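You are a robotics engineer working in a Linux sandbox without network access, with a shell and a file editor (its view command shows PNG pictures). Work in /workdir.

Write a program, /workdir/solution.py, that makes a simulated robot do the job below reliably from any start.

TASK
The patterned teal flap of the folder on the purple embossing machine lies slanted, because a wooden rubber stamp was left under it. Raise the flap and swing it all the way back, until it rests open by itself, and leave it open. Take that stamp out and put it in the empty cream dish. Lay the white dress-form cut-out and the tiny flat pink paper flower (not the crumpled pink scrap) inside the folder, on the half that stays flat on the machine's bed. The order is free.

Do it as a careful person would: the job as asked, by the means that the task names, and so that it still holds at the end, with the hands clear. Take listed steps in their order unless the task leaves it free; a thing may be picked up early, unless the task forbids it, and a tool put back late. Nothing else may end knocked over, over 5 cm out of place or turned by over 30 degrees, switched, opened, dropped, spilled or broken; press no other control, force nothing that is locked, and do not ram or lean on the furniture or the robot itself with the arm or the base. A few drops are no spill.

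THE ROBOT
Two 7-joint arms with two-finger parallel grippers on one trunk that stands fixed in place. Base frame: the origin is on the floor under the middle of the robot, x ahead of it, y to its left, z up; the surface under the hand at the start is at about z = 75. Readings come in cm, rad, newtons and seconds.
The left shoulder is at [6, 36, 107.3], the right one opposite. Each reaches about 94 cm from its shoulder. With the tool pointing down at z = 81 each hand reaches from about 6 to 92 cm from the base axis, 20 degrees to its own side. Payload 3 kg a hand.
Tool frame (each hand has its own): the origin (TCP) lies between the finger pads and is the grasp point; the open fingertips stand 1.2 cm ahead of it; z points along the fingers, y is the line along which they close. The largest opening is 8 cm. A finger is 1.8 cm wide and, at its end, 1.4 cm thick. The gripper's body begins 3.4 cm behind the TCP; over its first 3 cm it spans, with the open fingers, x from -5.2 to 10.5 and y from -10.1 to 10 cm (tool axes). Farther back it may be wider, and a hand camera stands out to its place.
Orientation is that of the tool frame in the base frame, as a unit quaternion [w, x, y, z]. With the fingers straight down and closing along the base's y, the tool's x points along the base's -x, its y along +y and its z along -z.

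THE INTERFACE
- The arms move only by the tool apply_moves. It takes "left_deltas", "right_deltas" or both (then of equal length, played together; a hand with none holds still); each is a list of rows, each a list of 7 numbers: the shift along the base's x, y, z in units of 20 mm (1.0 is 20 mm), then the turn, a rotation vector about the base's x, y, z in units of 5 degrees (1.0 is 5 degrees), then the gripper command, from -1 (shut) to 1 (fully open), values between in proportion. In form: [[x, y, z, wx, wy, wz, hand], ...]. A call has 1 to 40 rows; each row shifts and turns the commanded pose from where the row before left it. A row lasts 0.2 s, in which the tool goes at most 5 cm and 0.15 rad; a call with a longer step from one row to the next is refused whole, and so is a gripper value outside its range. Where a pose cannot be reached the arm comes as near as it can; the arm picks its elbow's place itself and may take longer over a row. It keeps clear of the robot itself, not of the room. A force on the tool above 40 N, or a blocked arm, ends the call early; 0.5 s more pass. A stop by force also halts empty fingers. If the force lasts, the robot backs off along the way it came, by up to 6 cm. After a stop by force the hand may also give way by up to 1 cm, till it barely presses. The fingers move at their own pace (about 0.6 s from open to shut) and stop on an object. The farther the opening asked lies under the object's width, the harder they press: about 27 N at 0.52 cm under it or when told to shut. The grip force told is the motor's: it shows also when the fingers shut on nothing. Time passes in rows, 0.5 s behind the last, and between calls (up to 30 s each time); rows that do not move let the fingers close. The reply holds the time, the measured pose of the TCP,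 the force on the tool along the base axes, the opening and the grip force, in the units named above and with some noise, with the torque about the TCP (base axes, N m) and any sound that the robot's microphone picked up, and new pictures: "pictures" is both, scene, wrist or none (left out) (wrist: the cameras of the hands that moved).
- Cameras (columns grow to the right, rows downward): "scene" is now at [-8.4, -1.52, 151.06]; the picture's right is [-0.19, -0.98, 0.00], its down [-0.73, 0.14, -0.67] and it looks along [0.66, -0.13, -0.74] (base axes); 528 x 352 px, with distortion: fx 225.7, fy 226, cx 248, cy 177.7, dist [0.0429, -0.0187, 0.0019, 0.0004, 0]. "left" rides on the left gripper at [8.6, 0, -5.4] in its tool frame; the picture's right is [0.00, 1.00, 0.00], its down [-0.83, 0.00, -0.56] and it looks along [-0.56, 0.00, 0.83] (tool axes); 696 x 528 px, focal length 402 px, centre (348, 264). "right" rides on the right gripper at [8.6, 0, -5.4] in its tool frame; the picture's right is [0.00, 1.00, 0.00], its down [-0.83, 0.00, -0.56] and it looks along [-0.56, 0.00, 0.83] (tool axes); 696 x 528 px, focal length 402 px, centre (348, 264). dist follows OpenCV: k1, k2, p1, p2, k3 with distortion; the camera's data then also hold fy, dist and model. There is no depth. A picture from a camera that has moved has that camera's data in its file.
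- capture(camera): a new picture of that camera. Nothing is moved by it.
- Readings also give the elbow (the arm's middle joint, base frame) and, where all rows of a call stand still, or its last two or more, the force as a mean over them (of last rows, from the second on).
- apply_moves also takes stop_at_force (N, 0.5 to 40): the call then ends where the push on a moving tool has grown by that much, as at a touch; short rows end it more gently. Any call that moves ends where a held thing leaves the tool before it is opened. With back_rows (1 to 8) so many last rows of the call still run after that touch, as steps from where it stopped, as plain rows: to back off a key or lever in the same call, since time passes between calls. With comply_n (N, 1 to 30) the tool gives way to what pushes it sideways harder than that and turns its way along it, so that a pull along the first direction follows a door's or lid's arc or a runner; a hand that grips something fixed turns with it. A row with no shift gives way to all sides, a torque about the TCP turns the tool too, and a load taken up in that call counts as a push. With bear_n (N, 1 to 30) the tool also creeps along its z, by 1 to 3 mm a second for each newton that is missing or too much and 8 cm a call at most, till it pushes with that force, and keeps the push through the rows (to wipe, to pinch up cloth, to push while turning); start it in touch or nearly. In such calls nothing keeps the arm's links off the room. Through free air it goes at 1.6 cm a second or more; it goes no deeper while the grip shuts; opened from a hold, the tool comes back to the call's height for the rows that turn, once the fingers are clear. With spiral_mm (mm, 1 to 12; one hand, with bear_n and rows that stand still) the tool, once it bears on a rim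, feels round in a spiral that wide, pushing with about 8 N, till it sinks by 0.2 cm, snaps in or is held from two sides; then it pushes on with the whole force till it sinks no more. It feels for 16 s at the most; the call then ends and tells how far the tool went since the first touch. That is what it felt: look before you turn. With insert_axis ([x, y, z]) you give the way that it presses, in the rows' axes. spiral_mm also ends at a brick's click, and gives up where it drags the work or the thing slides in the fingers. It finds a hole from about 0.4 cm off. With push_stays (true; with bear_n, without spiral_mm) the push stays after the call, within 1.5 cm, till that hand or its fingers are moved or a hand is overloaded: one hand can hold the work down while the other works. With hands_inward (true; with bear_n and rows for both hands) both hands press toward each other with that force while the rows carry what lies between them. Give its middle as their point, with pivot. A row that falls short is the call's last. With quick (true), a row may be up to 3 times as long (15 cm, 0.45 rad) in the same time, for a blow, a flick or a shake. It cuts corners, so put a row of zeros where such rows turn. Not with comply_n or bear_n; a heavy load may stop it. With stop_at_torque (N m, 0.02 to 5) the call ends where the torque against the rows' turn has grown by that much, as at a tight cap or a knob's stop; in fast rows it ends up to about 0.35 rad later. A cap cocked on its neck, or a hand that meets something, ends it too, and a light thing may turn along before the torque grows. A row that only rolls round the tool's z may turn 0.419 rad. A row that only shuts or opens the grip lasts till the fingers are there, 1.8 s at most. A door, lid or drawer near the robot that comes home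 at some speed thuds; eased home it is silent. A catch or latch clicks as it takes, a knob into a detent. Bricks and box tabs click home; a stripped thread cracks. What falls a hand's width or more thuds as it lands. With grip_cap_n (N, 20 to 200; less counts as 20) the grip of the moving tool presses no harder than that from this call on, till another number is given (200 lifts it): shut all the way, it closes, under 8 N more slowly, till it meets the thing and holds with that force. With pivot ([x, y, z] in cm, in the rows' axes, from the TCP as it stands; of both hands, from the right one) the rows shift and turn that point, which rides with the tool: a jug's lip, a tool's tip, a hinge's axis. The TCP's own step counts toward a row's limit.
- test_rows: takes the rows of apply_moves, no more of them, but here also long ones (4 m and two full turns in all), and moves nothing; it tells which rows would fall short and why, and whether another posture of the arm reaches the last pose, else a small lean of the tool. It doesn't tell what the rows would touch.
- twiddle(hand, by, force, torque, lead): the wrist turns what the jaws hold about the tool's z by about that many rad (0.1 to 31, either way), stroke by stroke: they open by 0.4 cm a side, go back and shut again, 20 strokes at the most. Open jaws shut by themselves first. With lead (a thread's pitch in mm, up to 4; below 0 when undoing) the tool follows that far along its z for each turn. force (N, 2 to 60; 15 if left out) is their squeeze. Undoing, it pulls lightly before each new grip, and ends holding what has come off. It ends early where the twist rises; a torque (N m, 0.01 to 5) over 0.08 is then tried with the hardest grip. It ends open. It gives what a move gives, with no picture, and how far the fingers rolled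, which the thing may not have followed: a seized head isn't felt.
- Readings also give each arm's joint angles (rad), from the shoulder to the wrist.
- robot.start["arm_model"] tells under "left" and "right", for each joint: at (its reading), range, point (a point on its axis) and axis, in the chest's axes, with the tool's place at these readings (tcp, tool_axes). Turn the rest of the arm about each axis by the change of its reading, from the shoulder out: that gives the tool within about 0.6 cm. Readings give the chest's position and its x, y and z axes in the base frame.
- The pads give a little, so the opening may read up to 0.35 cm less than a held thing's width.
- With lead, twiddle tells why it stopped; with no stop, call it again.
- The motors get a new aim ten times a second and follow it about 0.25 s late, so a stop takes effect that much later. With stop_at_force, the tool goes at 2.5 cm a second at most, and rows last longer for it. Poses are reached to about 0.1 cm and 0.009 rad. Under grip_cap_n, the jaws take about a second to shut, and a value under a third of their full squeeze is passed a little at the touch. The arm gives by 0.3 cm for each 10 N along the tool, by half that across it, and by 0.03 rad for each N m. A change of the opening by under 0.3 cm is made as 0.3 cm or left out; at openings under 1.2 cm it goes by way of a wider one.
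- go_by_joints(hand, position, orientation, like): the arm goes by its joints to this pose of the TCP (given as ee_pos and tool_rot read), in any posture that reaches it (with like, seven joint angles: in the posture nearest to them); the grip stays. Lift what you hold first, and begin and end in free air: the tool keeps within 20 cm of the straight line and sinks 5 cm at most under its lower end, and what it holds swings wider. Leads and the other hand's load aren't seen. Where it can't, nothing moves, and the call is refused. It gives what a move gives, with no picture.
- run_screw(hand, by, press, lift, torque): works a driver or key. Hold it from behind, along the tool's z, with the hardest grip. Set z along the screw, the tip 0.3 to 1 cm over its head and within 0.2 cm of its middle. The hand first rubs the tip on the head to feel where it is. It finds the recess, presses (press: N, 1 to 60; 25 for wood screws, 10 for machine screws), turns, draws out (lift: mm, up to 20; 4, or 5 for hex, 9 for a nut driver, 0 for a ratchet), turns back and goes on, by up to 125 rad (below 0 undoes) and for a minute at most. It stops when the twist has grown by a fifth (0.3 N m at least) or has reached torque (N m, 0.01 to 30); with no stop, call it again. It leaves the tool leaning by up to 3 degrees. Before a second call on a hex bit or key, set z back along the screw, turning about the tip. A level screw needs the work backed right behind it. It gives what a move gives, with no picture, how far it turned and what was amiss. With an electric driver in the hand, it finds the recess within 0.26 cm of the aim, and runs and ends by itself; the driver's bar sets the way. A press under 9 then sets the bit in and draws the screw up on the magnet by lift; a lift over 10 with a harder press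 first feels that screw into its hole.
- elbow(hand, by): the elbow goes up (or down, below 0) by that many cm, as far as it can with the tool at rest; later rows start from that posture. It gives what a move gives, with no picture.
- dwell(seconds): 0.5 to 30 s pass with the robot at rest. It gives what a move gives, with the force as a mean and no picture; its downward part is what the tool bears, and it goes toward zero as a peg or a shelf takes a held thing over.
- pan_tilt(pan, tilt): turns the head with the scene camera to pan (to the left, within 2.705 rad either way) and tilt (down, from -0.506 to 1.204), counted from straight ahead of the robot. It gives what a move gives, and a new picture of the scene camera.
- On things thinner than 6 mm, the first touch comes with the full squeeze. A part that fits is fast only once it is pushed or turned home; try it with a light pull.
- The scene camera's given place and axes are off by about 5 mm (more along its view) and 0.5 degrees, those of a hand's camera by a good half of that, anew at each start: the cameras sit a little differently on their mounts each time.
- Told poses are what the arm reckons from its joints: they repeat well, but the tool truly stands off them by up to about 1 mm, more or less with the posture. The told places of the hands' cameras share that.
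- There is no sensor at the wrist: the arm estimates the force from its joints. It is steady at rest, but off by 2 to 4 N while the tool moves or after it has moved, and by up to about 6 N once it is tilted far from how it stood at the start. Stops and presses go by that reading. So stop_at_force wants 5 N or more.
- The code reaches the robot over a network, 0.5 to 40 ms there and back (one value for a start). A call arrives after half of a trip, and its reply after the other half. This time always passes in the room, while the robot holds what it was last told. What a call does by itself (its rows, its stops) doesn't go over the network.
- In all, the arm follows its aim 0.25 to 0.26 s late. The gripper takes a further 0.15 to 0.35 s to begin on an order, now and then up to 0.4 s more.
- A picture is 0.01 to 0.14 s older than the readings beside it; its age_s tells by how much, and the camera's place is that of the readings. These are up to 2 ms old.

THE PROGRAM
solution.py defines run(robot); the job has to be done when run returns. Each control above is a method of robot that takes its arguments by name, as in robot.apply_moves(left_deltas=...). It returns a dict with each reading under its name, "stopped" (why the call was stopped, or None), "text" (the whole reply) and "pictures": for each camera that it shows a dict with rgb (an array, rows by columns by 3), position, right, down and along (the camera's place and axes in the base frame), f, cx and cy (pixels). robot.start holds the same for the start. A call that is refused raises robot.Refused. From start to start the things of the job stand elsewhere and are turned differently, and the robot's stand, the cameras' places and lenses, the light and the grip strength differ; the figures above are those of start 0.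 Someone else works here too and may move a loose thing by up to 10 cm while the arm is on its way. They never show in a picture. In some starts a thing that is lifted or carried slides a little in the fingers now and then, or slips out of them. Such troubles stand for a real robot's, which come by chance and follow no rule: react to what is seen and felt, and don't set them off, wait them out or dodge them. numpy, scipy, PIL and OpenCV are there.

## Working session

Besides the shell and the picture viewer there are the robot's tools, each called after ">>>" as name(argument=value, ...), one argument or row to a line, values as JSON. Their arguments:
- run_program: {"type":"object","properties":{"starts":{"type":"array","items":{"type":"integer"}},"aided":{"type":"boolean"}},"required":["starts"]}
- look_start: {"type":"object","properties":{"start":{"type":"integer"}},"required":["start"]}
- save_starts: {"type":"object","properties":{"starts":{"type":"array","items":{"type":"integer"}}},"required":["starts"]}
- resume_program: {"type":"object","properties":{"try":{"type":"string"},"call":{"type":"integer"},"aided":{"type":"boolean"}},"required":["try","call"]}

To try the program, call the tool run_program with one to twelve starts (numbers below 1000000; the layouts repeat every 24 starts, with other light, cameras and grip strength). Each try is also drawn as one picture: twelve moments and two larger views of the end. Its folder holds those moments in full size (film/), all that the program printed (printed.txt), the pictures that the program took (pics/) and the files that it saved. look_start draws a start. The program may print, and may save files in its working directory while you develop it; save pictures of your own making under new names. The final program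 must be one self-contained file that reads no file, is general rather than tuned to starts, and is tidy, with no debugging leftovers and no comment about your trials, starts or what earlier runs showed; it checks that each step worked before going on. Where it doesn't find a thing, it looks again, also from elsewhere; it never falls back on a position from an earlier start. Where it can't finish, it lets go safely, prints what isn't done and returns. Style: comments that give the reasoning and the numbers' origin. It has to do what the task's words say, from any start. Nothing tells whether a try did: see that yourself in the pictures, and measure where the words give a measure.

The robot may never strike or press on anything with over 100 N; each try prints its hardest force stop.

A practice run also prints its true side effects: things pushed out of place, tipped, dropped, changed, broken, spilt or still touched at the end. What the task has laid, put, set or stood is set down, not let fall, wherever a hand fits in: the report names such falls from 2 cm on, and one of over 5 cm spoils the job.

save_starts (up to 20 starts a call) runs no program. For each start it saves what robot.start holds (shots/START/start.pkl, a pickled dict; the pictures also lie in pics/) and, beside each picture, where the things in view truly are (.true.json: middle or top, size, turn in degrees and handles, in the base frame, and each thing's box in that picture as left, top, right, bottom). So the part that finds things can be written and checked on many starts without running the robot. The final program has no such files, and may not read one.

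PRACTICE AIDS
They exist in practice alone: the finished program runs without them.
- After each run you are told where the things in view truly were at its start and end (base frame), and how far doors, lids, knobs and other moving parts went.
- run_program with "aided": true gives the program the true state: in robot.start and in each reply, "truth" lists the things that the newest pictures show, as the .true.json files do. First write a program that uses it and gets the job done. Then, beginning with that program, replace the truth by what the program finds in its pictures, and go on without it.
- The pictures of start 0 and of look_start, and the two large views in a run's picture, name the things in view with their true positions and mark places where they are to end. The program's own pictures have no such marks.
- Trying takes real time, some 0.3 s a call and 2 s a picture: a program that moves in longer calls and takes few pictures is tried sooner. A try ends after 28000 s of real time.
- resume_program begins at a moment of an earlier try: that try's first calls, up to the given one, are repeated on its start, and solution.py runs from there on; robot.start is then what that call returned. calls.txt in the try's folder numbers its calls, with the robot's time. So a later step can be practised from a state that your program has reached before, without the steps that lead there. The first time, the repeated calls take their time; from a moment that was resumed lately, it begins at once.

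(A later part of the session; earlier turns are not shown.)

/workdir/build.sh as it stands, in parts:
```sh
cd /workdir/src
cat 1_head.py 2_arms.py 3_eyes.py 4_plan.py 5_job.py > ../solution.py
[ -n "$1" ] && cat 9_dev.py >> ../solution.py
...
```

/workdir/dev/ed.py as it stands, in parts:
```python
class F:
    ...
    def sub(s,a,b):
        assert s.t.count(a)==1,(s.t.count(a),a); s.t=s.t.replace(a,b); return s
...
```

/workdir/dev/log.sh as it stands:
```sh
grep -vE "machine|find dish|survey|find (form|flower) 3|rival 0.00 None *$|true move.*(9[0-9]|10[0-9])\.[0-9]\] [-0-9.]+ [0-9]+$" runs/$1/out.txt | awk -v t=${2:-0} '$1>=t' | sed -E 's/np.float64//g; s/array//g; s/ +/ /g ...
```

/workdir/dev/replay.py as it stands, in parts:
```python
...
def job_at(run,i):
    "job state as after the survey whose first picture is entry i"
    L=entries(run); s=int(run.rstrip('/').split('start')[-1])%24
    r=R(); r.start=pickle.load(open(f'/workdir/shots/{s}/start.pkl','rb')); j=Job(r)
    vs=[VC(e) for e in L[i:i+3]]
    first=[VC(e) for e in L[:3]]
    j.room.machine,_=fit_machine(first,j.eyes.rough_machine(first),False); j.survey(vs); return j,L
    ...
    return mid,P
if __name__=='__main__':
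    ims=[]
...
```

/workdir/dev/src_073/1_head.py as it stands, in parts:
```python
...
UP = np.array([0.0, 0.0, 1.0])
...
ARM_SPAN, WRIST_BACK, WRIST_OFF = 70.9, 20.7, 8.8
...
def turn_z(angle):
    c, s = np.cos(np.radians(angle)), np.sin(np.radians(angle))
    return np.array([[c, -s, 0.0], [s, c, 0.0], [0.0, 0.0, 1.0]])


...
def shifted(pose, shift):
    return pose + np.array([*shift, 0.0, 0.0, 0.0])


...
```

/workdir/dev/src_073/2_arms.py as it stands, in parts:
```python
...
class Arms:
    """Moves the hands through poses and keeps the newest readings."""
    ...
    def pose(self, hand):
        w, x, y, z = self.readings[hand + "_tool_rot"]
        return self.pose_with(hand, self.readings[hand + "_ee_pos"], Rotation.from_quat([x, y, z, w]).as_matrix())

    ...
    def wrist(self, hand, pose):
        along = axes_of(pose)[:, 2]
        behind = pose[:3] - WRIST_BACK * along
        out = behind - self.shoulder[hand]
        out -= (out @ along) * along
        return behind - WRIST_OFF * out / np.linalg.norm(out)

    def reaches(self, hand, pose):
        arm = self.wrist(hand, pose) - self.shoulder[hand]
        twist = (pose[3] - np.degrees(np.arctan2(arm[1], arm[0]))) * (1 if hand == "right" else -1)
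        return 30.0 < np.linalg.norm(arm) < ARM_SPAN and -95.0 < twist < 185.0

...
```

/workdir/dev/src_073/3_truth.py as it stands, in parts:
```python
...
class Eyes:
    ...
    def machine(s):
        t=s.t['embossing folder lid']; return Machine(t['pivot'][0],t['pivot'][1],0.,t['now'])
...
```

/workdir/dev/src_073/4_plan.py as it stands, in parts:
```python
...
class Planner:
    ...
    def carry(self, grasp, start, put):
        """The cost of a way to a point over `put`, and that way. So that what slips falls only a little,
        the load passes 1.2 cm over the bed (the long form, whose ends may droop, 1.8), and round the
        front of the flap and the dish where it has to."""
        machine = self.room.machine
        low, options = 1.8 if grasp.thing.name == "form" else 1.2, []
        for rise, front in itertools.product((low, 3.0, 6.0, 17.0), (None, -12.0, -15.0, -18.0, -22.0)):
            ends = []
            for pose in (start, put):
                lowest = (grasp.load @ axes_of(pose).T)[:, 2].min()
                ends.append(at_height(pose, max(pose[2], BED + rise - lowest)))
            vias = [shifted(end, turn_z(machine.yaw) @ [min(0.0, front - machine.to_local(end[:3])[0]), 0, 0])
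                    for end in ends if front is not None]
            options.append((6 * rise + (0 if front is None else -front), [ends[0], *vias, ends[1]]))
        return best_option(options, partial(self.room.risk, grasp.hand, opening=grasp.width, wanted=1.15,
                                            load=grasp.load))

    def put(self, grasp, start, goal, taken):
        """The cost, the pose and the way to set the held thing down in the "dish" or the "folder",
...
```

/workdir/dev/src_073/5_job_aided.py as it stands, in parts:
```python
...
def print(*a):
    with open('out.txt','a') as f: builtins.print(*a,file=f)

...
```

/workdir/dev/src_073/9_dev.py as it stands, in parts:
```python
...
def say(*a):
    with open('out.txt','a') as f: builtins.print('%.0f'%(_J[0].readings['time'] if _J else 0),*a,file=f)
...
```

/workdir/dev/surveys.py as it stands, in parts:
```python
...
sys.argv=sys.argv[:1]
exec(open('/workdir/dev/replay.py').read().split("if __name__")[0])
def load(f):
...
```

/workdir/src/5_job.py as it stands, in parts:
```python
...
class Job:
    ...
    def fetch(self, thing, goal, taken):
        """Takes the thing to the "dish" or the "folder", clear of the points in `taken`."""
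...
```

>>> resume_program(
  try="073_start181",
  call=31,
)

```text
start 181: the program ran to its end; ended at 104 s after 0 calls; force stops 0; side effects: stamp hello is still touched; picture: runs/074_start181/film.png
truly, at the start (base frame, cm): embossing folder lid middle [76.1, -7.2, 81.4], turned to 20.5 degrees (shut 0.0, open 150.0); rubber stamp middle [75.9, -10.5, 80.2], turned -90.0 degrees; dish top [65.2, 10.0, 75.7], turned -82.0 degrees; chipboard dress form middle [51.8, -10.0, 75.2], turned -90.0 degrees; embossing folder top [75.9, -7.5, 78.9], turned -90.0 degrees; paper flower middle [51.0, -2.0, 75.3], turned -90.0 degrees; bead tub middle [53.0, 9.0, 77.8], turned -90.0 degrees; bead dish middle [65.2, 10.0, 76.6], turned -82.0 degrees; punch lever middle [61.8, -27.5, 80.6], turned to -0.0 degrees (shut 0.0, open 20.0); circle punch middle [58.5, -29.5, 77.5], turned -90.0 degrees; card strip middle [55.5, -18.5, 75.0], turned -86.0 degrees; embosser crank middle [88.5, -20.2, 87.7], turned to -0.0 degrees (shut 0.0, open 360.0); card kit pack middle [61.2, -42.9, 75.6], turned -110.0 degrees; crumpled paper scrap middle [75.4, -23.8, 76.0]
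truly, at the end (base frame, cm): embossing folder lid middle [76.1, 0.0, 85.7], turned to 98.2 degrees (shut 0.0, open 150.0); rubber stamp middle [75.9, -10.6, 80.2], turned -90.0 degrees; dish top [65.2, 10.0, 75.7], turned -82.0 degrees; chipboard dress form middle [51.8, -10.0, 75.2], turned -90.0 degrees; embossing folder top [75.9, -7.5, 78.9], turned -90.0 degrees; paper flower middle [51.0, -2.0, 75.3], turned -90.0 degrees; embosser bed middle [76.1, -7.5, 78.5], slid to 0.0 (shut 0.0, open 22.8); embossing machine middle [87.5, -7.5, 81.3], turned -90.0 degrees; embosser roller middle [88.5, -7.5, 80.9], turned to 0.0 degrees (shut 0.0, open 360.0); crumpled paper scrap middle [75.4, -23.8, 76.0]; embosser crank middle [88.5, -20.2, 87.7], turned to 0.0 degrees (shut 0.0, open 360.0); rinse glass middle [85.0, -28.0, 79.3], turned -90.0 degrees; punch lever middle [61.8, -27.5, 80.6], turned to -0.0 degrees (shut 0.0, open 20.0); card strip middle [55.5, -18.5, 75.0], turned -86.0 degrees; circle punch middle [58.5, -29.5, 77.5], turned -90.0 degrees; bead dish middle [65.2, 10.0, 76.6], turned -82.0 degrees
truly, parts that move: embossing folder lid turns from 0 (shut) to 150 (open) degrees: 20.5 at the start, 20.5 to 98.2 on the way, 98.2 at the end; punch lever turns from 0 (shut) to 20 (open) degrees: -0 at the start, -0 to -0 on the way, -0 at the end; embosser crank turns from 0 (shut) to 360 (open) degrees: -0 at the start, -0 to -0 on the way, 0 at the end; embosser bed slides from 0 (shut) to 228 (open) mm: -0 at the start, -0 to -0 on the way, 0 at the end; embosser roller turns from 0 (shut) to 360 (open) degrees: -0 at the start, -0 to -0 on the way, 0 at the end
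None
time: 103.7
left_ee_pos: [45.97, 29.98, 103.96]
left_tool_rot: [0.098, 0.356, 0.928, -0.038]
left_contact_force: [1.0, 1.4, -1.0]
left_mean force: [0.99, 1.35, -0.96]
left_moment: [-0.25, 0.04, 0.09]
left_grip_width: 8.0
left_grasp_force: 0.2
left_joint angles: [0.318, -0.497, -0.208, 2.698, 0.031, 0.757, -0.628]
left_elbow: [-1.1, 40.1, 138.92]
right_ee_pos: [75.94, -10.81, 81.56]
right_tool_rot: [-0.002, 0.0, 0.998, 0.069]
right_contact_force: [-4.5, -3.3, 1.4]
right_mean force: [-4.43, -3.22, 1.35]
right_moment: [0.24, -0.51, 0.12]
right_grip_width: 5.84
right_grasp_force: 38.2
right_joint angles: [0.323, 0.911, 0.0, 1.356, 0.178, 0.841, 0.206]
right_elbow: [34.51, -26.5, 120.19]
right joints allow a turn about the tool's z of: [2.094, -4.363]
chest position: [-0.0, -0.02, 107.32]
chest axes: [[1.0, 0.0, 0.0], [0.0, 1.0, 0.0], [0.0, 0.0, 1.0]]
head pan, tilt: [0.192, 0.649]
```

```bash
cd /workdir; cat >> src/9_dev.py <<'EOF'
_sd=Arms._send
def _s(self,hand,rows,**o):
    st=_sd(self,hand,rows,**o)
    if st and 'as much as was asked' not in st: say('  STOP',hand,len(rows),o,self.pose(hand),self.readings[hand+'_contact_force'],st[:300])
    return st
Arms._send=_s
EOF
bash build.sh dev
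```

```text
1572 ../solution.py
```

>>> run_program(
  starts=[181,179],
  aided=true,
)

```text
start 181: the program ran to its end; ended at 292 s after 106 calls; force stops 0; side effects: none; picture: runs/075_start181/film.png
truly, at the start (base frame, cm): embossing folder lid middle [76.1, -7.2, 81.4], turned to 20.5 degrees (shut 0.0, open 150.0); rubber stamp middle [75.9, -10.5, 80.2], turned -90.0 degrees; dish top [65.2, 10.0, 75.7], turned -82.0 degrees; chipboard dress form middle [51.8, -10.0, 75.2], turned -90.0 degrees; embossing folder top [75.9, -7.5, 78.9], turned -90.0 degrees; paper flower middle [51.0, -2.0, 75.3], turned -90.0 degrees; bead tub middle [53.0, 9.0, 77.8], turned -90.0 degrees; bead dish middle [65.2, 10.0, 76.6], turned -82.0 degrees; punch lever middle [61.8, -27.5, 80.6], turned to -0.0 degrees (shut 0.0, open 20.0); circle punch middle [58.5, -29.5, 77.5], turned -90.0 degrees; card strip middle [55.5, -18.5, 75.0], turned -86.0 degrees; embosser crank middle [88.5, -20.2, 87.7], turned to -0.0 degrees (shut 0.0, open 360.0); card kit pack middle [61.2, -42.9, 75.6], turned -110.0 degrees; crumpled paper scrap middle [75.4, -23.8, 76.0]
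truly, at the end (base frame, cm): embossing folder lid middle [76.1, 4.9, 82.4], turned to 150.0 degrees (shut 0.0, open 150.0); rubber stamp middle [65.1, 9.8, 77.4], turned -105.0 degrees; dish top [65.2, 10.0, 75.7], turned -82.0 degrees; chipboard dress form middle [73.9, -10.3, 79.0], turned -90.0 degrees; embossing folder top [75.9, -7.5, 78.9], turned -90.0 degrees; paper flower middle [71.8, -5.2, 79.1], turned -76.0 degrees; punch lever middle [61.8, -27.5, 80.6], turned to -0.0 degrees (shut 0.0, open 20.0); circle punch middle [58.5, -29.5, 77.5], turned -90.0 degrees; card strip middle [55.5, -18.5, 75.0], turned -86.0 degrees; paper pad middle [56.4, -45.4, 75.2], turned -110.0 degrees; bead tub middle [53.0, 9.0, 77.8], turned -90.0 degrees; card kit pack middle [61.2, -42.9, 75.6], turned -110.0 degrees; card blank middle [35.0, -50.0, 75.0], turned -90.0 degrees; cream rosette middle [68.6, -42.7, 76.7]; bead dish middle [65.2, 10.0, 76.6], turned -82.0 degrees; blush rosette middle [72.2, -46.0, 78.6]
truly, parts that move: embossing folder lid turns from 0 (shut) to 150 (open) degrees: 20.5 at the start, 20.5 to 150 on the way, 150 at the end; punch lever turns from 0 (shut) to 20 (open) degrees: -0 at the start, -0 to -0 on the way, -0 at the end; embosser crank turns from 0 (shut) to 360 (open) degrees: -0 at the start, -0 to -0 on the way, 0 at the end; embosser bed slides from 0 (shut) to 228 (open) mm: -0 at the start, -0 to -0 on the way, 0 at the end; embosser roller turns from 0 (shut) to 360 (open) degrees: -0 at the start, -0 to -0 on the way, 0 at the end; punch ram slides from 0 (shut) to 16 (open) mm: -0 at the start, -0 to -0 on the way, -0 at the end
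Done: the flap lies open, the stamp is in the dish, the form and the flower are in the folder.

start 179: the program ran to its end; ended at 358 s after 126 calls; force stops 0; side effects: none; picture: runs/075_start179/film.png
truly, at the start (base frame, cm): embossing folder lid middle [81.1, -2.2, 81.4], turned to 20.5 degrees (shut 0.0, open 150.0); rubber stamp middle [80.9, -5.5, 80.2], turned -90.0 degrees; dish top [69.7, 15.5, 75.7], turned 123.0 degrees; chipboard dress form middle [56.8, -5.0, 75.2], turned -90.0 degrees; embossing folder top [80.9, -2.5, 78.9], turned -90.0 degrees; paper flower middle [56.0, 3.0, 75.3], turned -90.0 degrees; bead tub middle [58.0, 14.0, 77.8], turned -90.0 degrees; punch lever middle [66.8, -22.5, 80.6], turned to -0.0 degrees (shut 0.0, open 20.0); circle punch middle [63.5, -24.5, 77.5], turned -90.0 degrees; card strip middle [60.5, -13.5, 75.0], turned -86.0 degrees; bead dish middle [69.7, 15.5, 76.6], turned 123.0 degrees; paper pad middle [61.4, -40.4, 75.2], turned -110.0 degrees; card kit pack middle [66.2, -37.9, 75.6], turned -110.0 degrees; cream rosette middle [73.6, -37.7, 76.7]; card blank middle [40.0, -45.0, 75.0], turned -90.0 degrees; blush rosette middle [77.2, -41.0, 78.6]
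truly, at the end (base frame, cm): embossing folder lid middle [81.1, 9.9, 82.4], turned to 150.0 degrees (shut 0.0, open 150.0); rubber stamp middle [69.7, 15.4, 77.4], turned 179.0 degrees; dish top [69.7, 15.5, 75.7], turned 123.0 degrees; chipboard dress form middle [78.9, -5.4, 79.0], turned -91.0 degrees; embossing folder top [80.9, -2.5, 78.9], turned -90.0 degrees; paper flower middle [76.9, -0.2, 79.1], turned -76.0 degrees; punch lever middle [66.8, -22.5, 80.6], turned to -0.0 degrees (shut 0.0, open 20.0); card blank middle [40.0, -45.0, 75.0], turned -90.0 degrees; bead tub middle [58.0, 14.0, 77.8], turned -90.0 degrees; punch ram middle [66.5, -22.5, 78.6], slid to -0.0 (shut 0.0, open 1.6); paper pad middle [61.4, -40.4, 75.2], turned -110.0 degrees; circle punch middle [63.5, -24.5, 77.5], turned -90.0 degrees; card kit pack middle [66.2, -37.9, 75.6], turned -110.0 degrees; card strip middle [60.5, -13.5, 75.0], turned -86.0 degrees; bead dish middle [69.7, 15.5, 76.6], turned 123.0 degrees; cream rosette middle [73.6, -37.7, 76.7]
truly, parts that move: embossing folder lid turns from 0 (shut) to 150 (open) degrees: 20.5 at the start, 20.5 to 150 on the way, 150 at the end; punch lever turns from 0 (shut) to 20 (open) degrees: -0 at the start, -0 to -0 on the way, -0 at the end; embosser bed slides from 0 (shut) to 228 (open) mm: -0 at the start, -0 to -0 on the way, 0 at the end; embosser crank turns from 0 (shut) to 360 (open) degrees: -0 at the start, -0 to -0 on the way, 0 at the end; punch ram slides from 0 (shut) to 16 (open) mm: -0 at the start, -0 to -0 on the way, -0 at the end; embosser roller turns from 0 (shut) to 360 (open) degrees: -0 at the start, -0 to -0 on the way, 0 at the end
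Done: the flap lies open, the stamp is in the dish, the form and the flower are in the folder.
```

```bash
cd /workdir; bash dev/log.sh 075_start179 0 60 | cut -c1-200 | head -30; grep -h "STOP\|MOVE" runs/075_*/out.txt | cut -c1-250; echo; paste <(cut -d' ' -f1,2,4- runs/073_start181/calls.txt) <(cut -d' ' -f2,4- runs/075_start181/calls.txt) | awk '{d1=$2-p1; d2=$4-p2; p1=$2; p2=$4; if ((d1-d2>0.25||d2-d1>0.25)) printf "%s %s %.1f %.1f\n",$1,$3,d1,d2}' | tr '\n' ';'; grep -l "STOP\|MOVE" runs/0[4-7]*/out.txt | head -30
```

```text
9 swing (101.0, ('right', ([77.82, -7.13, 83.73, -0.79, 39.98, -2.22]), ([ 77.83, 6.31, 90.88, 2.79, -10.07, -29.15])))
54 find stamp 3 pic 5 fit 0.63 rival 0.10 (([80.5 , -5.58, 78.9 ]), 90) [-0.4 -0.08 0. ]
54 fetch ('stamp', 'dish', (98.0), ('right', ([80.5 , -5.74, 81.59, 0. , 8. , 0. ]), 5.8)) cpu 10
54 fetch ('stamp', 'dish', (98.0), ('right', ([80.5 , -5.74, 81.59, 0. , 8. , 0. ]), 5.8)) cpu 10
85 find stamp 1 pic 6 fit 0.64 rival 0.19 (([80.82, -5.5 , 78.9 ]), 90) [-0.08 0. 0. ]
95 pick (True, 5.82, 38.0, None)
98 touch right [80.86 -5.67 81.61] F [0.0, 0.2, 1.0]
101 set_down (([80.85, -5.68, 81.61, -0.34, 8.38, 0.32]), 5.82)
101 deliver ('right', ([ 0.44, 1.15, -0.18, 0.78, 0.32, 1.18, 0.26]))
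110 find stamp 3 pic 9 fit 0.62 rival 0.14 (([80.54, -5.58, 78.9 ]), 90) [-0.36 0.02 0. ]
110 fetch ('stamp', 'dish', (99.0), ('left', ([ 79.95, -5.74, 81.43, 0. , 8. , -30. ]), 5.8)) cpu 11
110 fetch ('stamp', 'dish', (99.0), ('left', ([ 79.95, -5.74, 81.43, 0. , 8. , -30. ]), 5.8)) cpu 10
147 find stamp 1 pic 10 fit 0.52 rival 0.15 (([80.7, -5.7, 78.9]), 90) [-0.2 -0.1 0. ]
157 pick (True, 5.84, 38.3, None)
168 true move rubber stamp [80.9, -5.6, 80.2] -> [69.4, 15.2, 82.8] 180.0 2
176 set_down (([ 69.71, 16.1 , 79.76, -90. , -30. , -0. ]), 5.84)
176 deliver ('left', ([-0.64, 0.97, 0.95, 1.83, -0.38, 0.62, -1.24]))
182 true move rubber stamp [69.4, 15.2, 82.8] -> [69.7, 15.4, 77.4] 179.0 5
186 find stamp 3 pic 14 fit 0.55 rival 0.16 (([69.47, 15.34, 76.2 ]), -4) [-0.23 -0.06 0.3 ]
186 swing (150.0, ('left', ([77.83, 5.9 , 90.95, 0.57, -8.95, -8.02]), ([ 77.84, 14.48, 85.05, 0.57, -34.99, -2.09])))
228 find stamp 3 pic 17 fit 0.55 rival 0.14 (([69.55, 15.42, 76.2 ]), -4) [-0.15 0.02 0.3 ]
228 fetch ('form', 'folder', (149.0), ('right', ([57.23, -5.06, 76.2 , 0. , 0. , 0. ]), (2.52)))
249 find form 1 pic 18 fit 0.58 rival 0.18 (([57.35, -4.98, 75. ]), 0) [0.05 0.02 0. ]
260 touch right [57.36 -4.91 76.28] F [-0.3, -0.1, 1.1]
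263 pick (True, 2.48, 18.3, None)
272 touch right [79.47 -5.33 80.27] F [1.2, 0.0, 1.8]
276 set_down (([79.46, -5.32, 80.1 , -0.07, 1.16, -2.77]), 2.48)
276 deliver ('right', ([ 0.46, 1.07, -0.11, 0.96, 0.11, 1.06, 0.36]))
280 true move chipboard dress form [56.8, -5.0, 75.2] -> [78.9, -5.4, 79.0] -91.0 0
284 find stamp 3 pic 21 fit 0.54 rival 0.17 (([69.51, 15.34, 76.2 ]), -4) [-0.19 -0.06 0.3 ]

8 apply_moves 24.1 20.9;16 apply_moves 2.3 2.6;28 apply_moves 2.4 2.1;31 apply_moves 2.0 1.7;48 apply_moves 12.4 11.2;65 apply_moves 22.0 20.0;86 apply_moves 22.1 21.0;95 apply_moves 3.4 3.8;106 apply_moves 21.2 18.9;runs/041_start8/out.txt
runs/042_start26/out.txt
runs/044_start0/out.txt
runs/045_start103/out.txt
runs/045_start104/out.txt
runs/045_start110/out.txt
runs/046_start110/out.txt
runs/047_start110/out.txt
runs/048_start110/out.txt
runs/050_start110/out.txt
runs/051_start112/out.txt
runs/051_start119/out.txt
runs/051_start121/out.txt
runs/052_start100/out.txt
runs/052_start105/out.txt
runs/052_start107/out.txt
runs/052_start114/out.txt
runs/052_start118/out.txt
runs/055_start100/out.txt
runs/057_start114/out.txt
runs/058_start139/out.txt
runs/058_start143/out.txt
runs/060_start120/out.txt
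runs/060_start123/out.txt
runs/060_start125/out.txt
runs/060_start129/out.txt
runs/060_start138/out.txt
runs/062_start132/out.txt
runs/065_start162/out.txt
runs/071_start170/out.txt
```

```bash
cd /workdir; cat > solution.py <<'EOF'
def run(robot):
    print(robot.start["stopped"]); print("\n".join(l for l in robot.start["text"].split("\n") if not l.startswith(("left_","chest","head")))[:1200])
EOF
cat > /tmp/t179.py <<'EOF'
import sys
exec(open('/workdir/dev/replay.py').read().split("if __name__")[0])
j,L=job_at('/workdir/runs/075_start179',3)
th=j.stamp; g=j.plan.fetch(th,'dish',()); print(g.hand,g.pose)
for dx in (0,.1,.2,.35,.6):
    st=shifted(g.pose,(dx,0.06,0)); print(dx,j.plan.put(g,st,'dish',())[0],np.linalg.norm(j.arms.wrist('right',st)-j.arms.shoulder['right']),np.linalg.norm(j.arms.wrist('right',shifted(st,7*UP))-j.arms.shoulder['right']))
ARM_SPAN+=.6
for dx in (0,.1,.2,.35,.6):
    st=shifted(g.pose,(dx,0.06,0)); print(dx,j.plan.put(g,st,'dish',()))
EOF
python3 /tmp/t179.py 2>&1 | cut -c1-300
```

```text
right [80.5  -5.73 81.59  0.    8.    0.  ]
0 53.7 70.80578928308395 70.59492671308064
0.1 53.7 70.8992684034907 70.68873360695108
0.2 53.7 70.99276354474044 70.78255559374824
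0.35 inf 71.13303617112227 70.92331675653288
0.6 inf 71.36690318245395 71.157993406727
0 (np.float64(38.7), array([ 69.35,  15.31,  79.86, -30.  ,   3.15,  -3.88]), [array([80.5 , -5.67, 83.18,  0.  ,  8.  ,  0.  ]), array([65.82, -5.71, 83.18,  0.  ,  8.  ,  0.  ]), array([ 65.78,  15.31,  83.08, -30.  ,   3.15,  -3.88]), array([ 69.35,  15.31,  83.08, -30.  ,   3.15,  -3.88])])
0.1 (np.float64(38.7), array([ 69.35,  15.31,  79.86, -30.  ,   3.15,  -3.88]), [array([80.6 , -5.67, 83.18,  0.  ,  8.  ,  0.  ]), array([65.82, -5.71, 83.18,  0.  ,  8.  ,  0.  ]), array([ 65.78,  15.31,  83.08, -30.  ,   3.15,  -3.88]), array([ 69.35,  15.31,  83.08, -30.  ,   3.15,  -3.88])])
0.2 (np.float64(38.7), array([ 69.35,  15.31,  79.86, -30.  ,   3.15,  -3.88]), [array([80.7 , -5.67, 83.18,  0.  ,  8.  ,  0.  ]), array([65.82, -5.71, 83.18,  0.  ,  8.  ,  0.  ]), array([ 65.78,  15.31,  83.08, -30.  ,   3.15,  -3.88]), array([ 69.35,  15.31,  83.08, -30.  ,   3.15,  -3.88])])
0.35 (np.float64(38.7), array([ 69.35,  15.31,  79.86, -30.  ,   3.15,  -3.88]), [array([80.85, -5.67, 83.18,  0.  ,  8.  ,  0.  ]), array([65.82, -5.71, 83.18,  0.  ,  8.  ,  0.  ]), array([ 65.78,  15.31,  83.08, -30.  ,   3.15,  -3.88]), array([ 69.35,  15.31,  83.08, -30.  ,   3.15,  -3.88])])
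0.6 (np.float64(38.7), array([ 69.35,  15.31,  79.86, -30.  ,   3.15,  -3.88]), [array([81.1 , -5.67, 83.18,  0.  ,  8.  ,  0.  ]), array([65.82, -5.71, 83.18,  0.  ,  8.  ,  0.  ]), array([ 65.78,  15.31,  83.08, -30.  ,   3.15,  -3.88]), array([ 69.35,  15.31,  83.08, -30.  ,   3.15,  -3.88])])
```

>>> resume_program(
  try="073_start181",
  call=16,
)

```text
start 181: the program ran to its end; ended at 50 s after 0 calls; force stops 0; side effects: none; picture: runs/076_start181/film.png
truly, at the start (base frame, cm): embossing folder lid middle [76.1, -7.2, 81.4], turned to 20.5 degrees (shut 0.0, open 150.0); rubber stamp middle [75.9, -10.5, 80.2], turned -90.0 degrees; dish top [65.2, 10.0, 75.7], turned -82.0 degrees; chipboard dress form middle [51.8, -10.0, 75.2], turned -90.0 degrees; embossing folder top [75.9, -7.5, 78.9], turned -90.0 degrees; paper flower middle [51.0, -2.0, 75.3], turned -90.0 degrees; bead tub middle [53.0, 9.0, 77.8], turned -90.0 degrees; bead dish middle [65.2, 10.0, 76.6], turned -82.0 degrees; punch lever middle [61.8, -27.5, 80.6], turned to -0.0 degrees (shut 0.0, open 20.0); circle punch middle [58.5, -29.5, 77.5], turned -90.0 degrees; card strip middle [55.5, -18.5, 75.0], turned -86.0 degrees; embosser crank middle [88.5, -20.2, 87.7], turned to -0.0 degrees (shut 0.0, open 360.0); card kit pack middle [61.2, -42.9, 75.6], turned -110.0 degrees; crumpled paper scrap middle [75.4, -23.8, 76.0]
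truly, at the end (base frame, cm): embossing folder lid middle [76.1, 0.0, 85.7], turned to 98.0 degrees (shut 0.0, open 150.0); rubber stamp middle [75.9, -10.5, 80.2], turned -90.0 degrees; dish top [65.2, 10.0, 75.7], turned -82.0 degrees; chipboard dress form middle [51.8, -10.0, 75.2], turned -90.0 degrees; embossing folder top [75.9, -7.5, 78.9], turned -90.0 degrees; paper flower middle [51.0, -2.0, 75.3], turned -90.0 degrees; embosser bed middle [76.1, -7.5, 78.5], slid to 0.0 (shut 0.0, open 22.8); bead dish middle [65.2, 10.0, 76.6], turned -82.0 degrees; embosser roller middle [88.5, -7.5, 80.9], turned to 0.0 degrees (shut 0.0, open 360.0); embossing machine middle [87.5, -7.5, 81.3], turned -90.0 degrees; bead tub middle [53.0, 9.0, 77.8], turned -90.0 degrees; embosser crank middle [88.5, -20.2, 87.7], turned to 0.0 degrees (shut 0.0, open 360.0); crumpled paper scrap middle [75.4, -23.8, 76.0]; card strip middle [55.5, -18.5, 75.0], turned -86.0 degrees; rinse glass middle [85.0, -28.0, 79.3], turned -90.0 degrees; circle punch middle [58.5, -29.5, 77.5], turned -90.0 degrees
truly, parts that move: embossing folder lid turns from 0 (shut) to 150 (open) degrees: 20.5 at the start, 20.5 to 98 on the way, 98 at the end; punch lever turns from 0 (shut) to 20 (open) degrees: -0 at the start, -0 to -0 on the way, -0 at the end; embosser crank turns from 0 (shut) to 360 (open) degrees: -0 at the start, -0 to -0 on the way, 0 at the end; embosser bed slides from 0 (shut) to 228 (open) mm: -0 at the start, -0 to -0 on the way, 0 at the end; embosser roller turns from 0 (shut) to 360 (open) degrees: -0 at the start, -0 to -0 on the way, 0 at the end
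None
time: 49.5
right_ee_pos: [72.97, 1.28, 90.79]
right_tool_rot: [0.069, -0.001, 0.993, -0.096]
right_contact_force: [-1.7, -1.3, 0.8]
right_moment: [0.12, -0.31, 0.27]
right_grip_width: 1.4
right_grasp_force: 0.0
right_joint angles: [0.639, 0.878, -0.126, 1.175, -0.159, 1.082, 0.63]
right_elbow: [30.3, -19.22, 121.21]
right joints allow a turn about the tool's z of: [1.571, -4.538]
```

>>> resume_program(
  try="073_start181",
  call=95,
)

```text
start 181: the program ran to its end; ended at 269 s after 0 calls; force stops 1, the hardest at 40 N; side effects: flower pink is still touched; picture: runs/077_start181/film.png
truly, at the start (base frame, cm): embossing folder lid middle [76.1, -7.2, 81.4], turned to 20.5 degrees (shut 0.0, open 150.0); rubber stamp middle [75.9, -10.5, 80.2], turned -90.0 degrees; dish top [65.2, 10.0, 75.7], turned -82.0 degrees; chipboard dress form middle [51.8, -10.0, 75.2], turned -90.0 degrees; embossing folder top [75.9, -7.5, 78.9], turned -90.0 degrees; paper flower middle [51.0, -2.0, 75.3], turned -90.0 degrees; bead tub middle [53.0, 9.0, 77.8], turned -90.0 degrees; bead dish middle [65.2, 10.0, 76.6], turned -82.0 degrees; punch lever middle [61.8, -27.5, 80.6], turned to -0.0 degrees (shut 0.0, open 20.0); circle punch middle [58.5, -29.5, 77.5], turned -90.0 degrees; card strip middle [55.5, -18.5, 75.0], turned -86.0 degrees; embosser crank middle [88.5, -20.2, 87.7], turned to -0.0 degrees (shut 0.0, open 360.0); card kit pack middle [61.2, -42.9, 75.6], turned -110.0 degrees; crumpled paper scrap middle [75.4, -23.8, 76.0]
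truly, at the end (base frame, cm): embossing folder lid middle [76.1, 4.9, 82.4], turned to 150.0 degrees (shut 0.0, open 150.0); rubber stamp middle [65.1, 9.9, 77.4], turned -106.0 degrees; dish top [65.2, 10.0, 75.7], turned -82.0 degrees; chipboard dress form middle [74.0, -10.3, 79.0], turned -90.0 degrees; embossing folder top [75.9, -7.5, 78.9], turned -90.0 degrees; paper flower middle [71.8, -5.2, 79.1], turned -59.0 degrees; embosser bed middle [76.1, -7.5, 78.5], slid to 0.0 (shut 0.0, open 22.8); embossing machine middle [87.5, -7.5, 81.3], turned -90.0 degrees; embosser roller middle [88.5, -7.5, 80.9], turned to 0.0 degrees (shut 0.0, open 360.0); bead dish middle [65.2, 10.0, 76.6], turned -82.0 degrees; crumpled paper scrap middle [75.4, -23.8, 76.0]; card strip middle [55.5, -18.5, 75.0], turned -86.0 degrees; embosser crank middle [88.5, -20.2, 87.7], turned to 0.0 degrees (shut 0.0, open 360.0); bead tub middle [53.0, 9.0, 77.8], turned -90.0 degrees; punch lever middle [61.8, -27.5, 80.6], turned to -0.0 degrees (shut 0.0, open 20.0); circle punch middle [58.5, -29.5, 77.5], turned -90.0 degrees
truly, parts that move: embossing folder lid turns from 0 (shut) to 150 (open) degrees: 20.5 at the start, 20.5 to 150 on the way, 150 at the end; punch lever turns from 0 (shut) to 20 (open) degrees: -0 at the start, -0 to -0 on the way, -0 at the end; embosser crank turns from 0 (shut) to 360 (open) degrees: -0 at the start, -0 to -0 on the way, 0 at the end; embosser bed slides from 0 (shut) to 228 (open) mm: 0 at the start, 0 to 0 on the way, 0 at the end; embosser roller turns from 0 (shut) to 360 (open) degrees: 0 at the start, 0 to 0 on the way, 0 at the end
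stopped in row 14 (right hand): the force on the tool changed by as much as was asked; the commanded pose now lies on the row's line, as far along as the tool got
time: 268.7
right_ee_pos: [71.86, -5.32, 80.26]
right_tool_rot: [0.001, -0.501, 0.866, 0.0]
right_contact_force: [-1.8, -1.3, 2.1]
right_moment: [0.02, -0.23, 0.11]
right_grip_width: 1.8
right_grasp_force: 18.3
right_joint angles: [0.321, 0.904, 0.148, 1.408, -0.154, 0.84, -0.532]
right_elbow: [34.0, -25.42, 120.51]
right joints allow a turn about the tool's z of: [2.967, -3.491]
stops so far: 1, the hardest at 40 N
stopped in row 14 (right hand): the force on the tool changed by as much as was asked; the commanded pose now lies on the row's line, as far along as the tool got
```

>>> resume_program(
  try="073_start181",
  call=72,
)

```text
start 181: the program ran to its end; ended at 207 s after 0 calls; force stops 1, the hardest at 40 N; side effects: dress form is still touched; picture: runs/078_start181/film.png
truly, at the start (base frame, cm): embossing folder lid middle [76.1, -7.2, 81.4], turned to 20.5 degrees (shut 0.0, open 150.0); rubber stamp middle [75.9, -10.5, 80.2], turned -90.0 degrees; dish top [65.2, 10.0, 75.7], turned -82.0 degrees; chipboard dress form middle [51.8, -10.0, 75.2], turned -90.0 degrees; embossing folder top [75.9, -7.5, 78.9], turned -90.0 degrees; paper flower middle [51.0, -2.0, 75.3], turned -90.0 degrees; bead tub middle [53.0, 9.0, 77.8], turned -90.0 degrees; bead dish middle [65.2, 10.0, 76.6], turned -82.0 degrees; punch lever middle [61.8, -27.5, 80.6], turned to -0.0 degrees (shut 0.0, open 20.0); circle punch middle [58.5, -29.5, 77.5], turned -90.0 degrees; card strip middle [55.5, -18.5, 75.0], turned -86.0 degrees; embosser crank middle [88.5, -20.2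, 87.7], turned to -0.0 degrees (shut 0.0, open 360.0); card kit pack middle [61.2, -42.9, 75.6], turned -110.0 degrees; crumpled paper scrap middle [75.4, -23.8, 76.0]
truly, at the end (base frame, cm): embossing folder lid middle [76.1, 4.9, 82.4], turned to 150.0 degrees (shut 0.0, open 150.0); rubber stamp middle [65.1, 9.9, 77.4], turned -106.0 degrees; dish top [65.2, 10.0, 75.7], turned -82.0 degrees; chipboard dress form middle [51.8, -10.0, 80.7], turned -90.0 degrees; embossing folder top [75.9, -7.5, 78.9], turned -90.0 degrees; paper flower middle [51.0, -2.0, 75.3], turned -90.0 degrees; card strip middle [55.5, -18.5, 75.0], turned -86.0 degrees; bead tub middle [53.0, 9.0, 77.8], turned -90.0 degrees; punch lever middle [61.8, -27.5, 80.6], turned to -0.0 degrees (shut 0.0, open 20.0); circle punch middle [58.5, -29.5, 77.5], turned -90.0 degrees; embosser bed middle [76.1, -7.5, 78.5], slid to 0.0 (shut 0.0, open 22.8); bead dish middle [65.2, 10.0, 76.6], turned -82.0 degrees; crumpled paper scrap middle [75.4, -23.8, 76.0]; card kit pack middle [61.2, -42.9, 75.6], turned -110.0 degrees; embossing machine middle [87.5, -7.5, 81.3], turned -90.0 degrees; embosser roller middle [88.5, -7.5, 80.9], turned to 0.0 degrees (shut 0.0, open 360.0)
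truly, parts that move: embossing folder lid turns from 0 (shut) to 150 (open) degrees: 20.5 at the start, 20.5 to 150 on the way, 150 at the end; punch lever turns from 0 (shut) to 20 (open) degrees: -0 at the start, -0 to -0 on the way, -0 at the end; embosser crank turns from 0 (shut) to 360 (open) degrees: -0 at the start, -0 to -0 on the way, 0 at the end; embosser bed slides from 0 (shut) to 228 (open) mm: 0 at the start, 0 to 0 on the way, 0 at the end; embosser roller turns from 0 (shut) to 360 (open) degrees: 0 at the start, 0 to 0 on the way, 0 at the end
None
time: 206.9
right_ee_pos: [52.47, -10.07, 81.93]
right_tool_rot: [0.0, 0.001, 1.0, -0.001]
right_contact_force: [-0.2, -1.7, -0.8]
right_moment: [0.1, -0.17, -0.09]
right_grip_width: 2.44
right_grasp_force: 18.3
right_joint angles: [0.581, 0.398, -0.066, 2.279, 0.054, 0.466, 0.475]
right_elbow: [22.91, -25.61, 133.2]
right joints allow a turn about the tool's z of: [2.269, -4.887]
stops so far: 1, the hardest at 40 N
```

>>> resume_program(
  try="073_start181",
  call=69,
)

```text
start 181: the program ran to its end; ended at 202 s after 0 calls; force stops 1, the hardest at 40 N; side effects: none; picture: runs/079_start181/film.png
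truly, at the start (base frame, cm): embossing folder lid middle [76.1, -7.2, 81.4], turned to 20.5 degrees (shut 0.0, open 150.0); rubber stamp middle [75.9, -10.5, 80.2], turned -90.0 degrees; dish top [65.2, 10.0, 75.7], turned -82.0 degrees; chipboard dress form middle [51.8, -10.0, 75.2], turned -90.0 degrees; embossing folder top [75.9, -7.5, 78.9], turned -90.0 degrees; paper flower middle [51.0, -2.0, 75.3], turned -90.0 degrees; bead tub middle [53.0, 9.0, 77.8], turned -90.0 degrees; bead dish middle [65.2, 10.0, 76.6], turned -82.0 degrees; punch lever middle [61.8, -27.5, 80.6], turned to -0.0 degrees (shut 0.0, open 20.0); circle punch middle [58.5, -29.5, 77.5], turned -90.0 degrees; card strip middle [55.5, -18.5, 75.0], turned -86.0 degrees; embosser crank middle [88.5, -20.2, 87.7], turned to -0.0 degrees (shut 0.0, open 360.0); card kit pack middle [61.2, -42.9, 75.6], turned -110.0 degrees; crumpled paper scrap middle [75.4, -23.8, 76.0]
truly, at the end (base frame, cm): embossing folder lid middle [76.1, 4.9, 82.4], turned to 150.0 degrees (shut 0.0, open 150.0); rubber stamp middle [65.1, 9.9, 77.4], turned -106.0 degrees; dish top [65.2, 10.0, 75.7], turned -82.0 degrees; chipboard dress form middle [51.8, -10.0, 75.2], turned -90.0 degrees; embossing folder top [75.9, -7.5, 78.9], turned -90.0 degrees; paper flower middle [51.0, -2.0, 75.3], turned -90.0 degrees; card strip middle [55.5, -18.5, 75.0], turned -86.0 degrees; bead tub middle [53.0, 9.0, 77.8], turned -90.0 degrees; circle punch middle [58.5, -29.5, 77.5], turned -90.0 degrees; punch lever middle [61.8, -27.5, 80.6], turned to -0.0 degrees (shut 0.0, open 20.0); bead dish middle [65.2, 10.0, 76.6], turned -82.0 degrees; embosser bed middle [76.1, -7.5, 78.5], slid to 0.0 (shut 0.0,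 open 22.8); crumpled paper scrap middle [75.4, -23.8, 76.0]; card kit pack middle [61.2, -42.9, 75.6], turned -110.0 degrees; embossing machine middle [87.5, -7.5, 81.3], turned -90.0 degrees; paper pad middle [56.4, -45.4, 75.2], turned -110.0 degrees
truly, parts that move: embossing folder lid turns from 0 (shut) to 150 (open) degrees: 20.5 at the start, 20.5 to 150 on the way, 150 at the end; punch lever turns from 0 (shut) to 20 (open) degrees: -0 at the start, -0 to -0 on the way, -0 at the end; embosser crank turns from 0 (shut) to 360 (open) degrees: -0 at the start, -0 to -0 on the way, 0 at the end; embosser bed slides from 0 (shut) to 228 (open) mm: 0 at the start, 0 to 0 on the way, 0 at the end; embosser roller turns from 0 (shut) to 360 (open) degrees: 0 at the start, 0 to 0 on the way, 0 at the end
stopped in row 14 (right hand): the force on the tool passed its limit at 40 N (the readings are from after the stop); the commanded pose is now the measured one
time: 201.7
right_ee_pos: [52.39, -10.09, 76.29]
right_tool_rot: [0.0, 0.001, 1.0, -0.001]
right_contact_force: [-2.0, -0.8, 1.7]
right_moment: [-0.01, -0.24, 0.09]
right_grip_width: 4.88
right_grasp_force: 0.0
right_joint angles: [0.571, 0.541, -0.051, 2.248, 0.072, 0.356, 0.461]
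right_elbow: [25.91, -23.81, 130.1]
right joints allow a turn about the tool's z of: [2.269, -4.887]
stops so far: 1, the hardest at 40 N
stopped in row 14 (right hand): the force on the tool passed its limit at 40 N (the readings are from after the stop); the commanded pose is now the measured one
```

```bash
cd /workdir; PYTHONPATH=/workdir/dev python3 - <<'EOF'
from ed import *
with F('4_plan.py') as f:
    f.sub('''            vias = [shifted(end, turn_z(machine.yaw)''','''            if not self.arms.reaches(grasp.hand, ends[0]):      # the close look may move a grasp out by 0.8 cm
                ends[0] = shifted(ends[0], (-0.8, 0.0, 0.0))
            vias = [shifted(end, turn_z(machine.yaw)''')
EOF
sed -i '/^ARM_SPAN+=/,$d' /tmp/t179.py; python3 /tmp/t179.py 2>&1 | cut -c1-300; awk '{printf "%s", ($4=="capture")?"C":"."}' runs/063_start149/calls.txt; echo; bash build.sh; awk 'length>120' solution.py; cp solution.py dev/plain_080.py; cp -r src dev/src_080
```

```text
right [80.5  -5.73 81.59  0.    8.    0.  ]
0 53.7 70.80578928308395 70.59492671308064
0.1 53.7 70.8992684034907 70.68873360695108
0.2 53.7 70.99276354474044 70.78255559374824
0.35 53.7 71.13303617112227 70.92331675653288
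0.6 53.7 71.36690318245395 71.157993406727
..C.C.C.............C.C.C.C..........C.C.C.C..........C.C.C.C........C......C.C.C............C.C.C.C..............C.C.C.C.............C.C.C.
1496 ../solution.py
```

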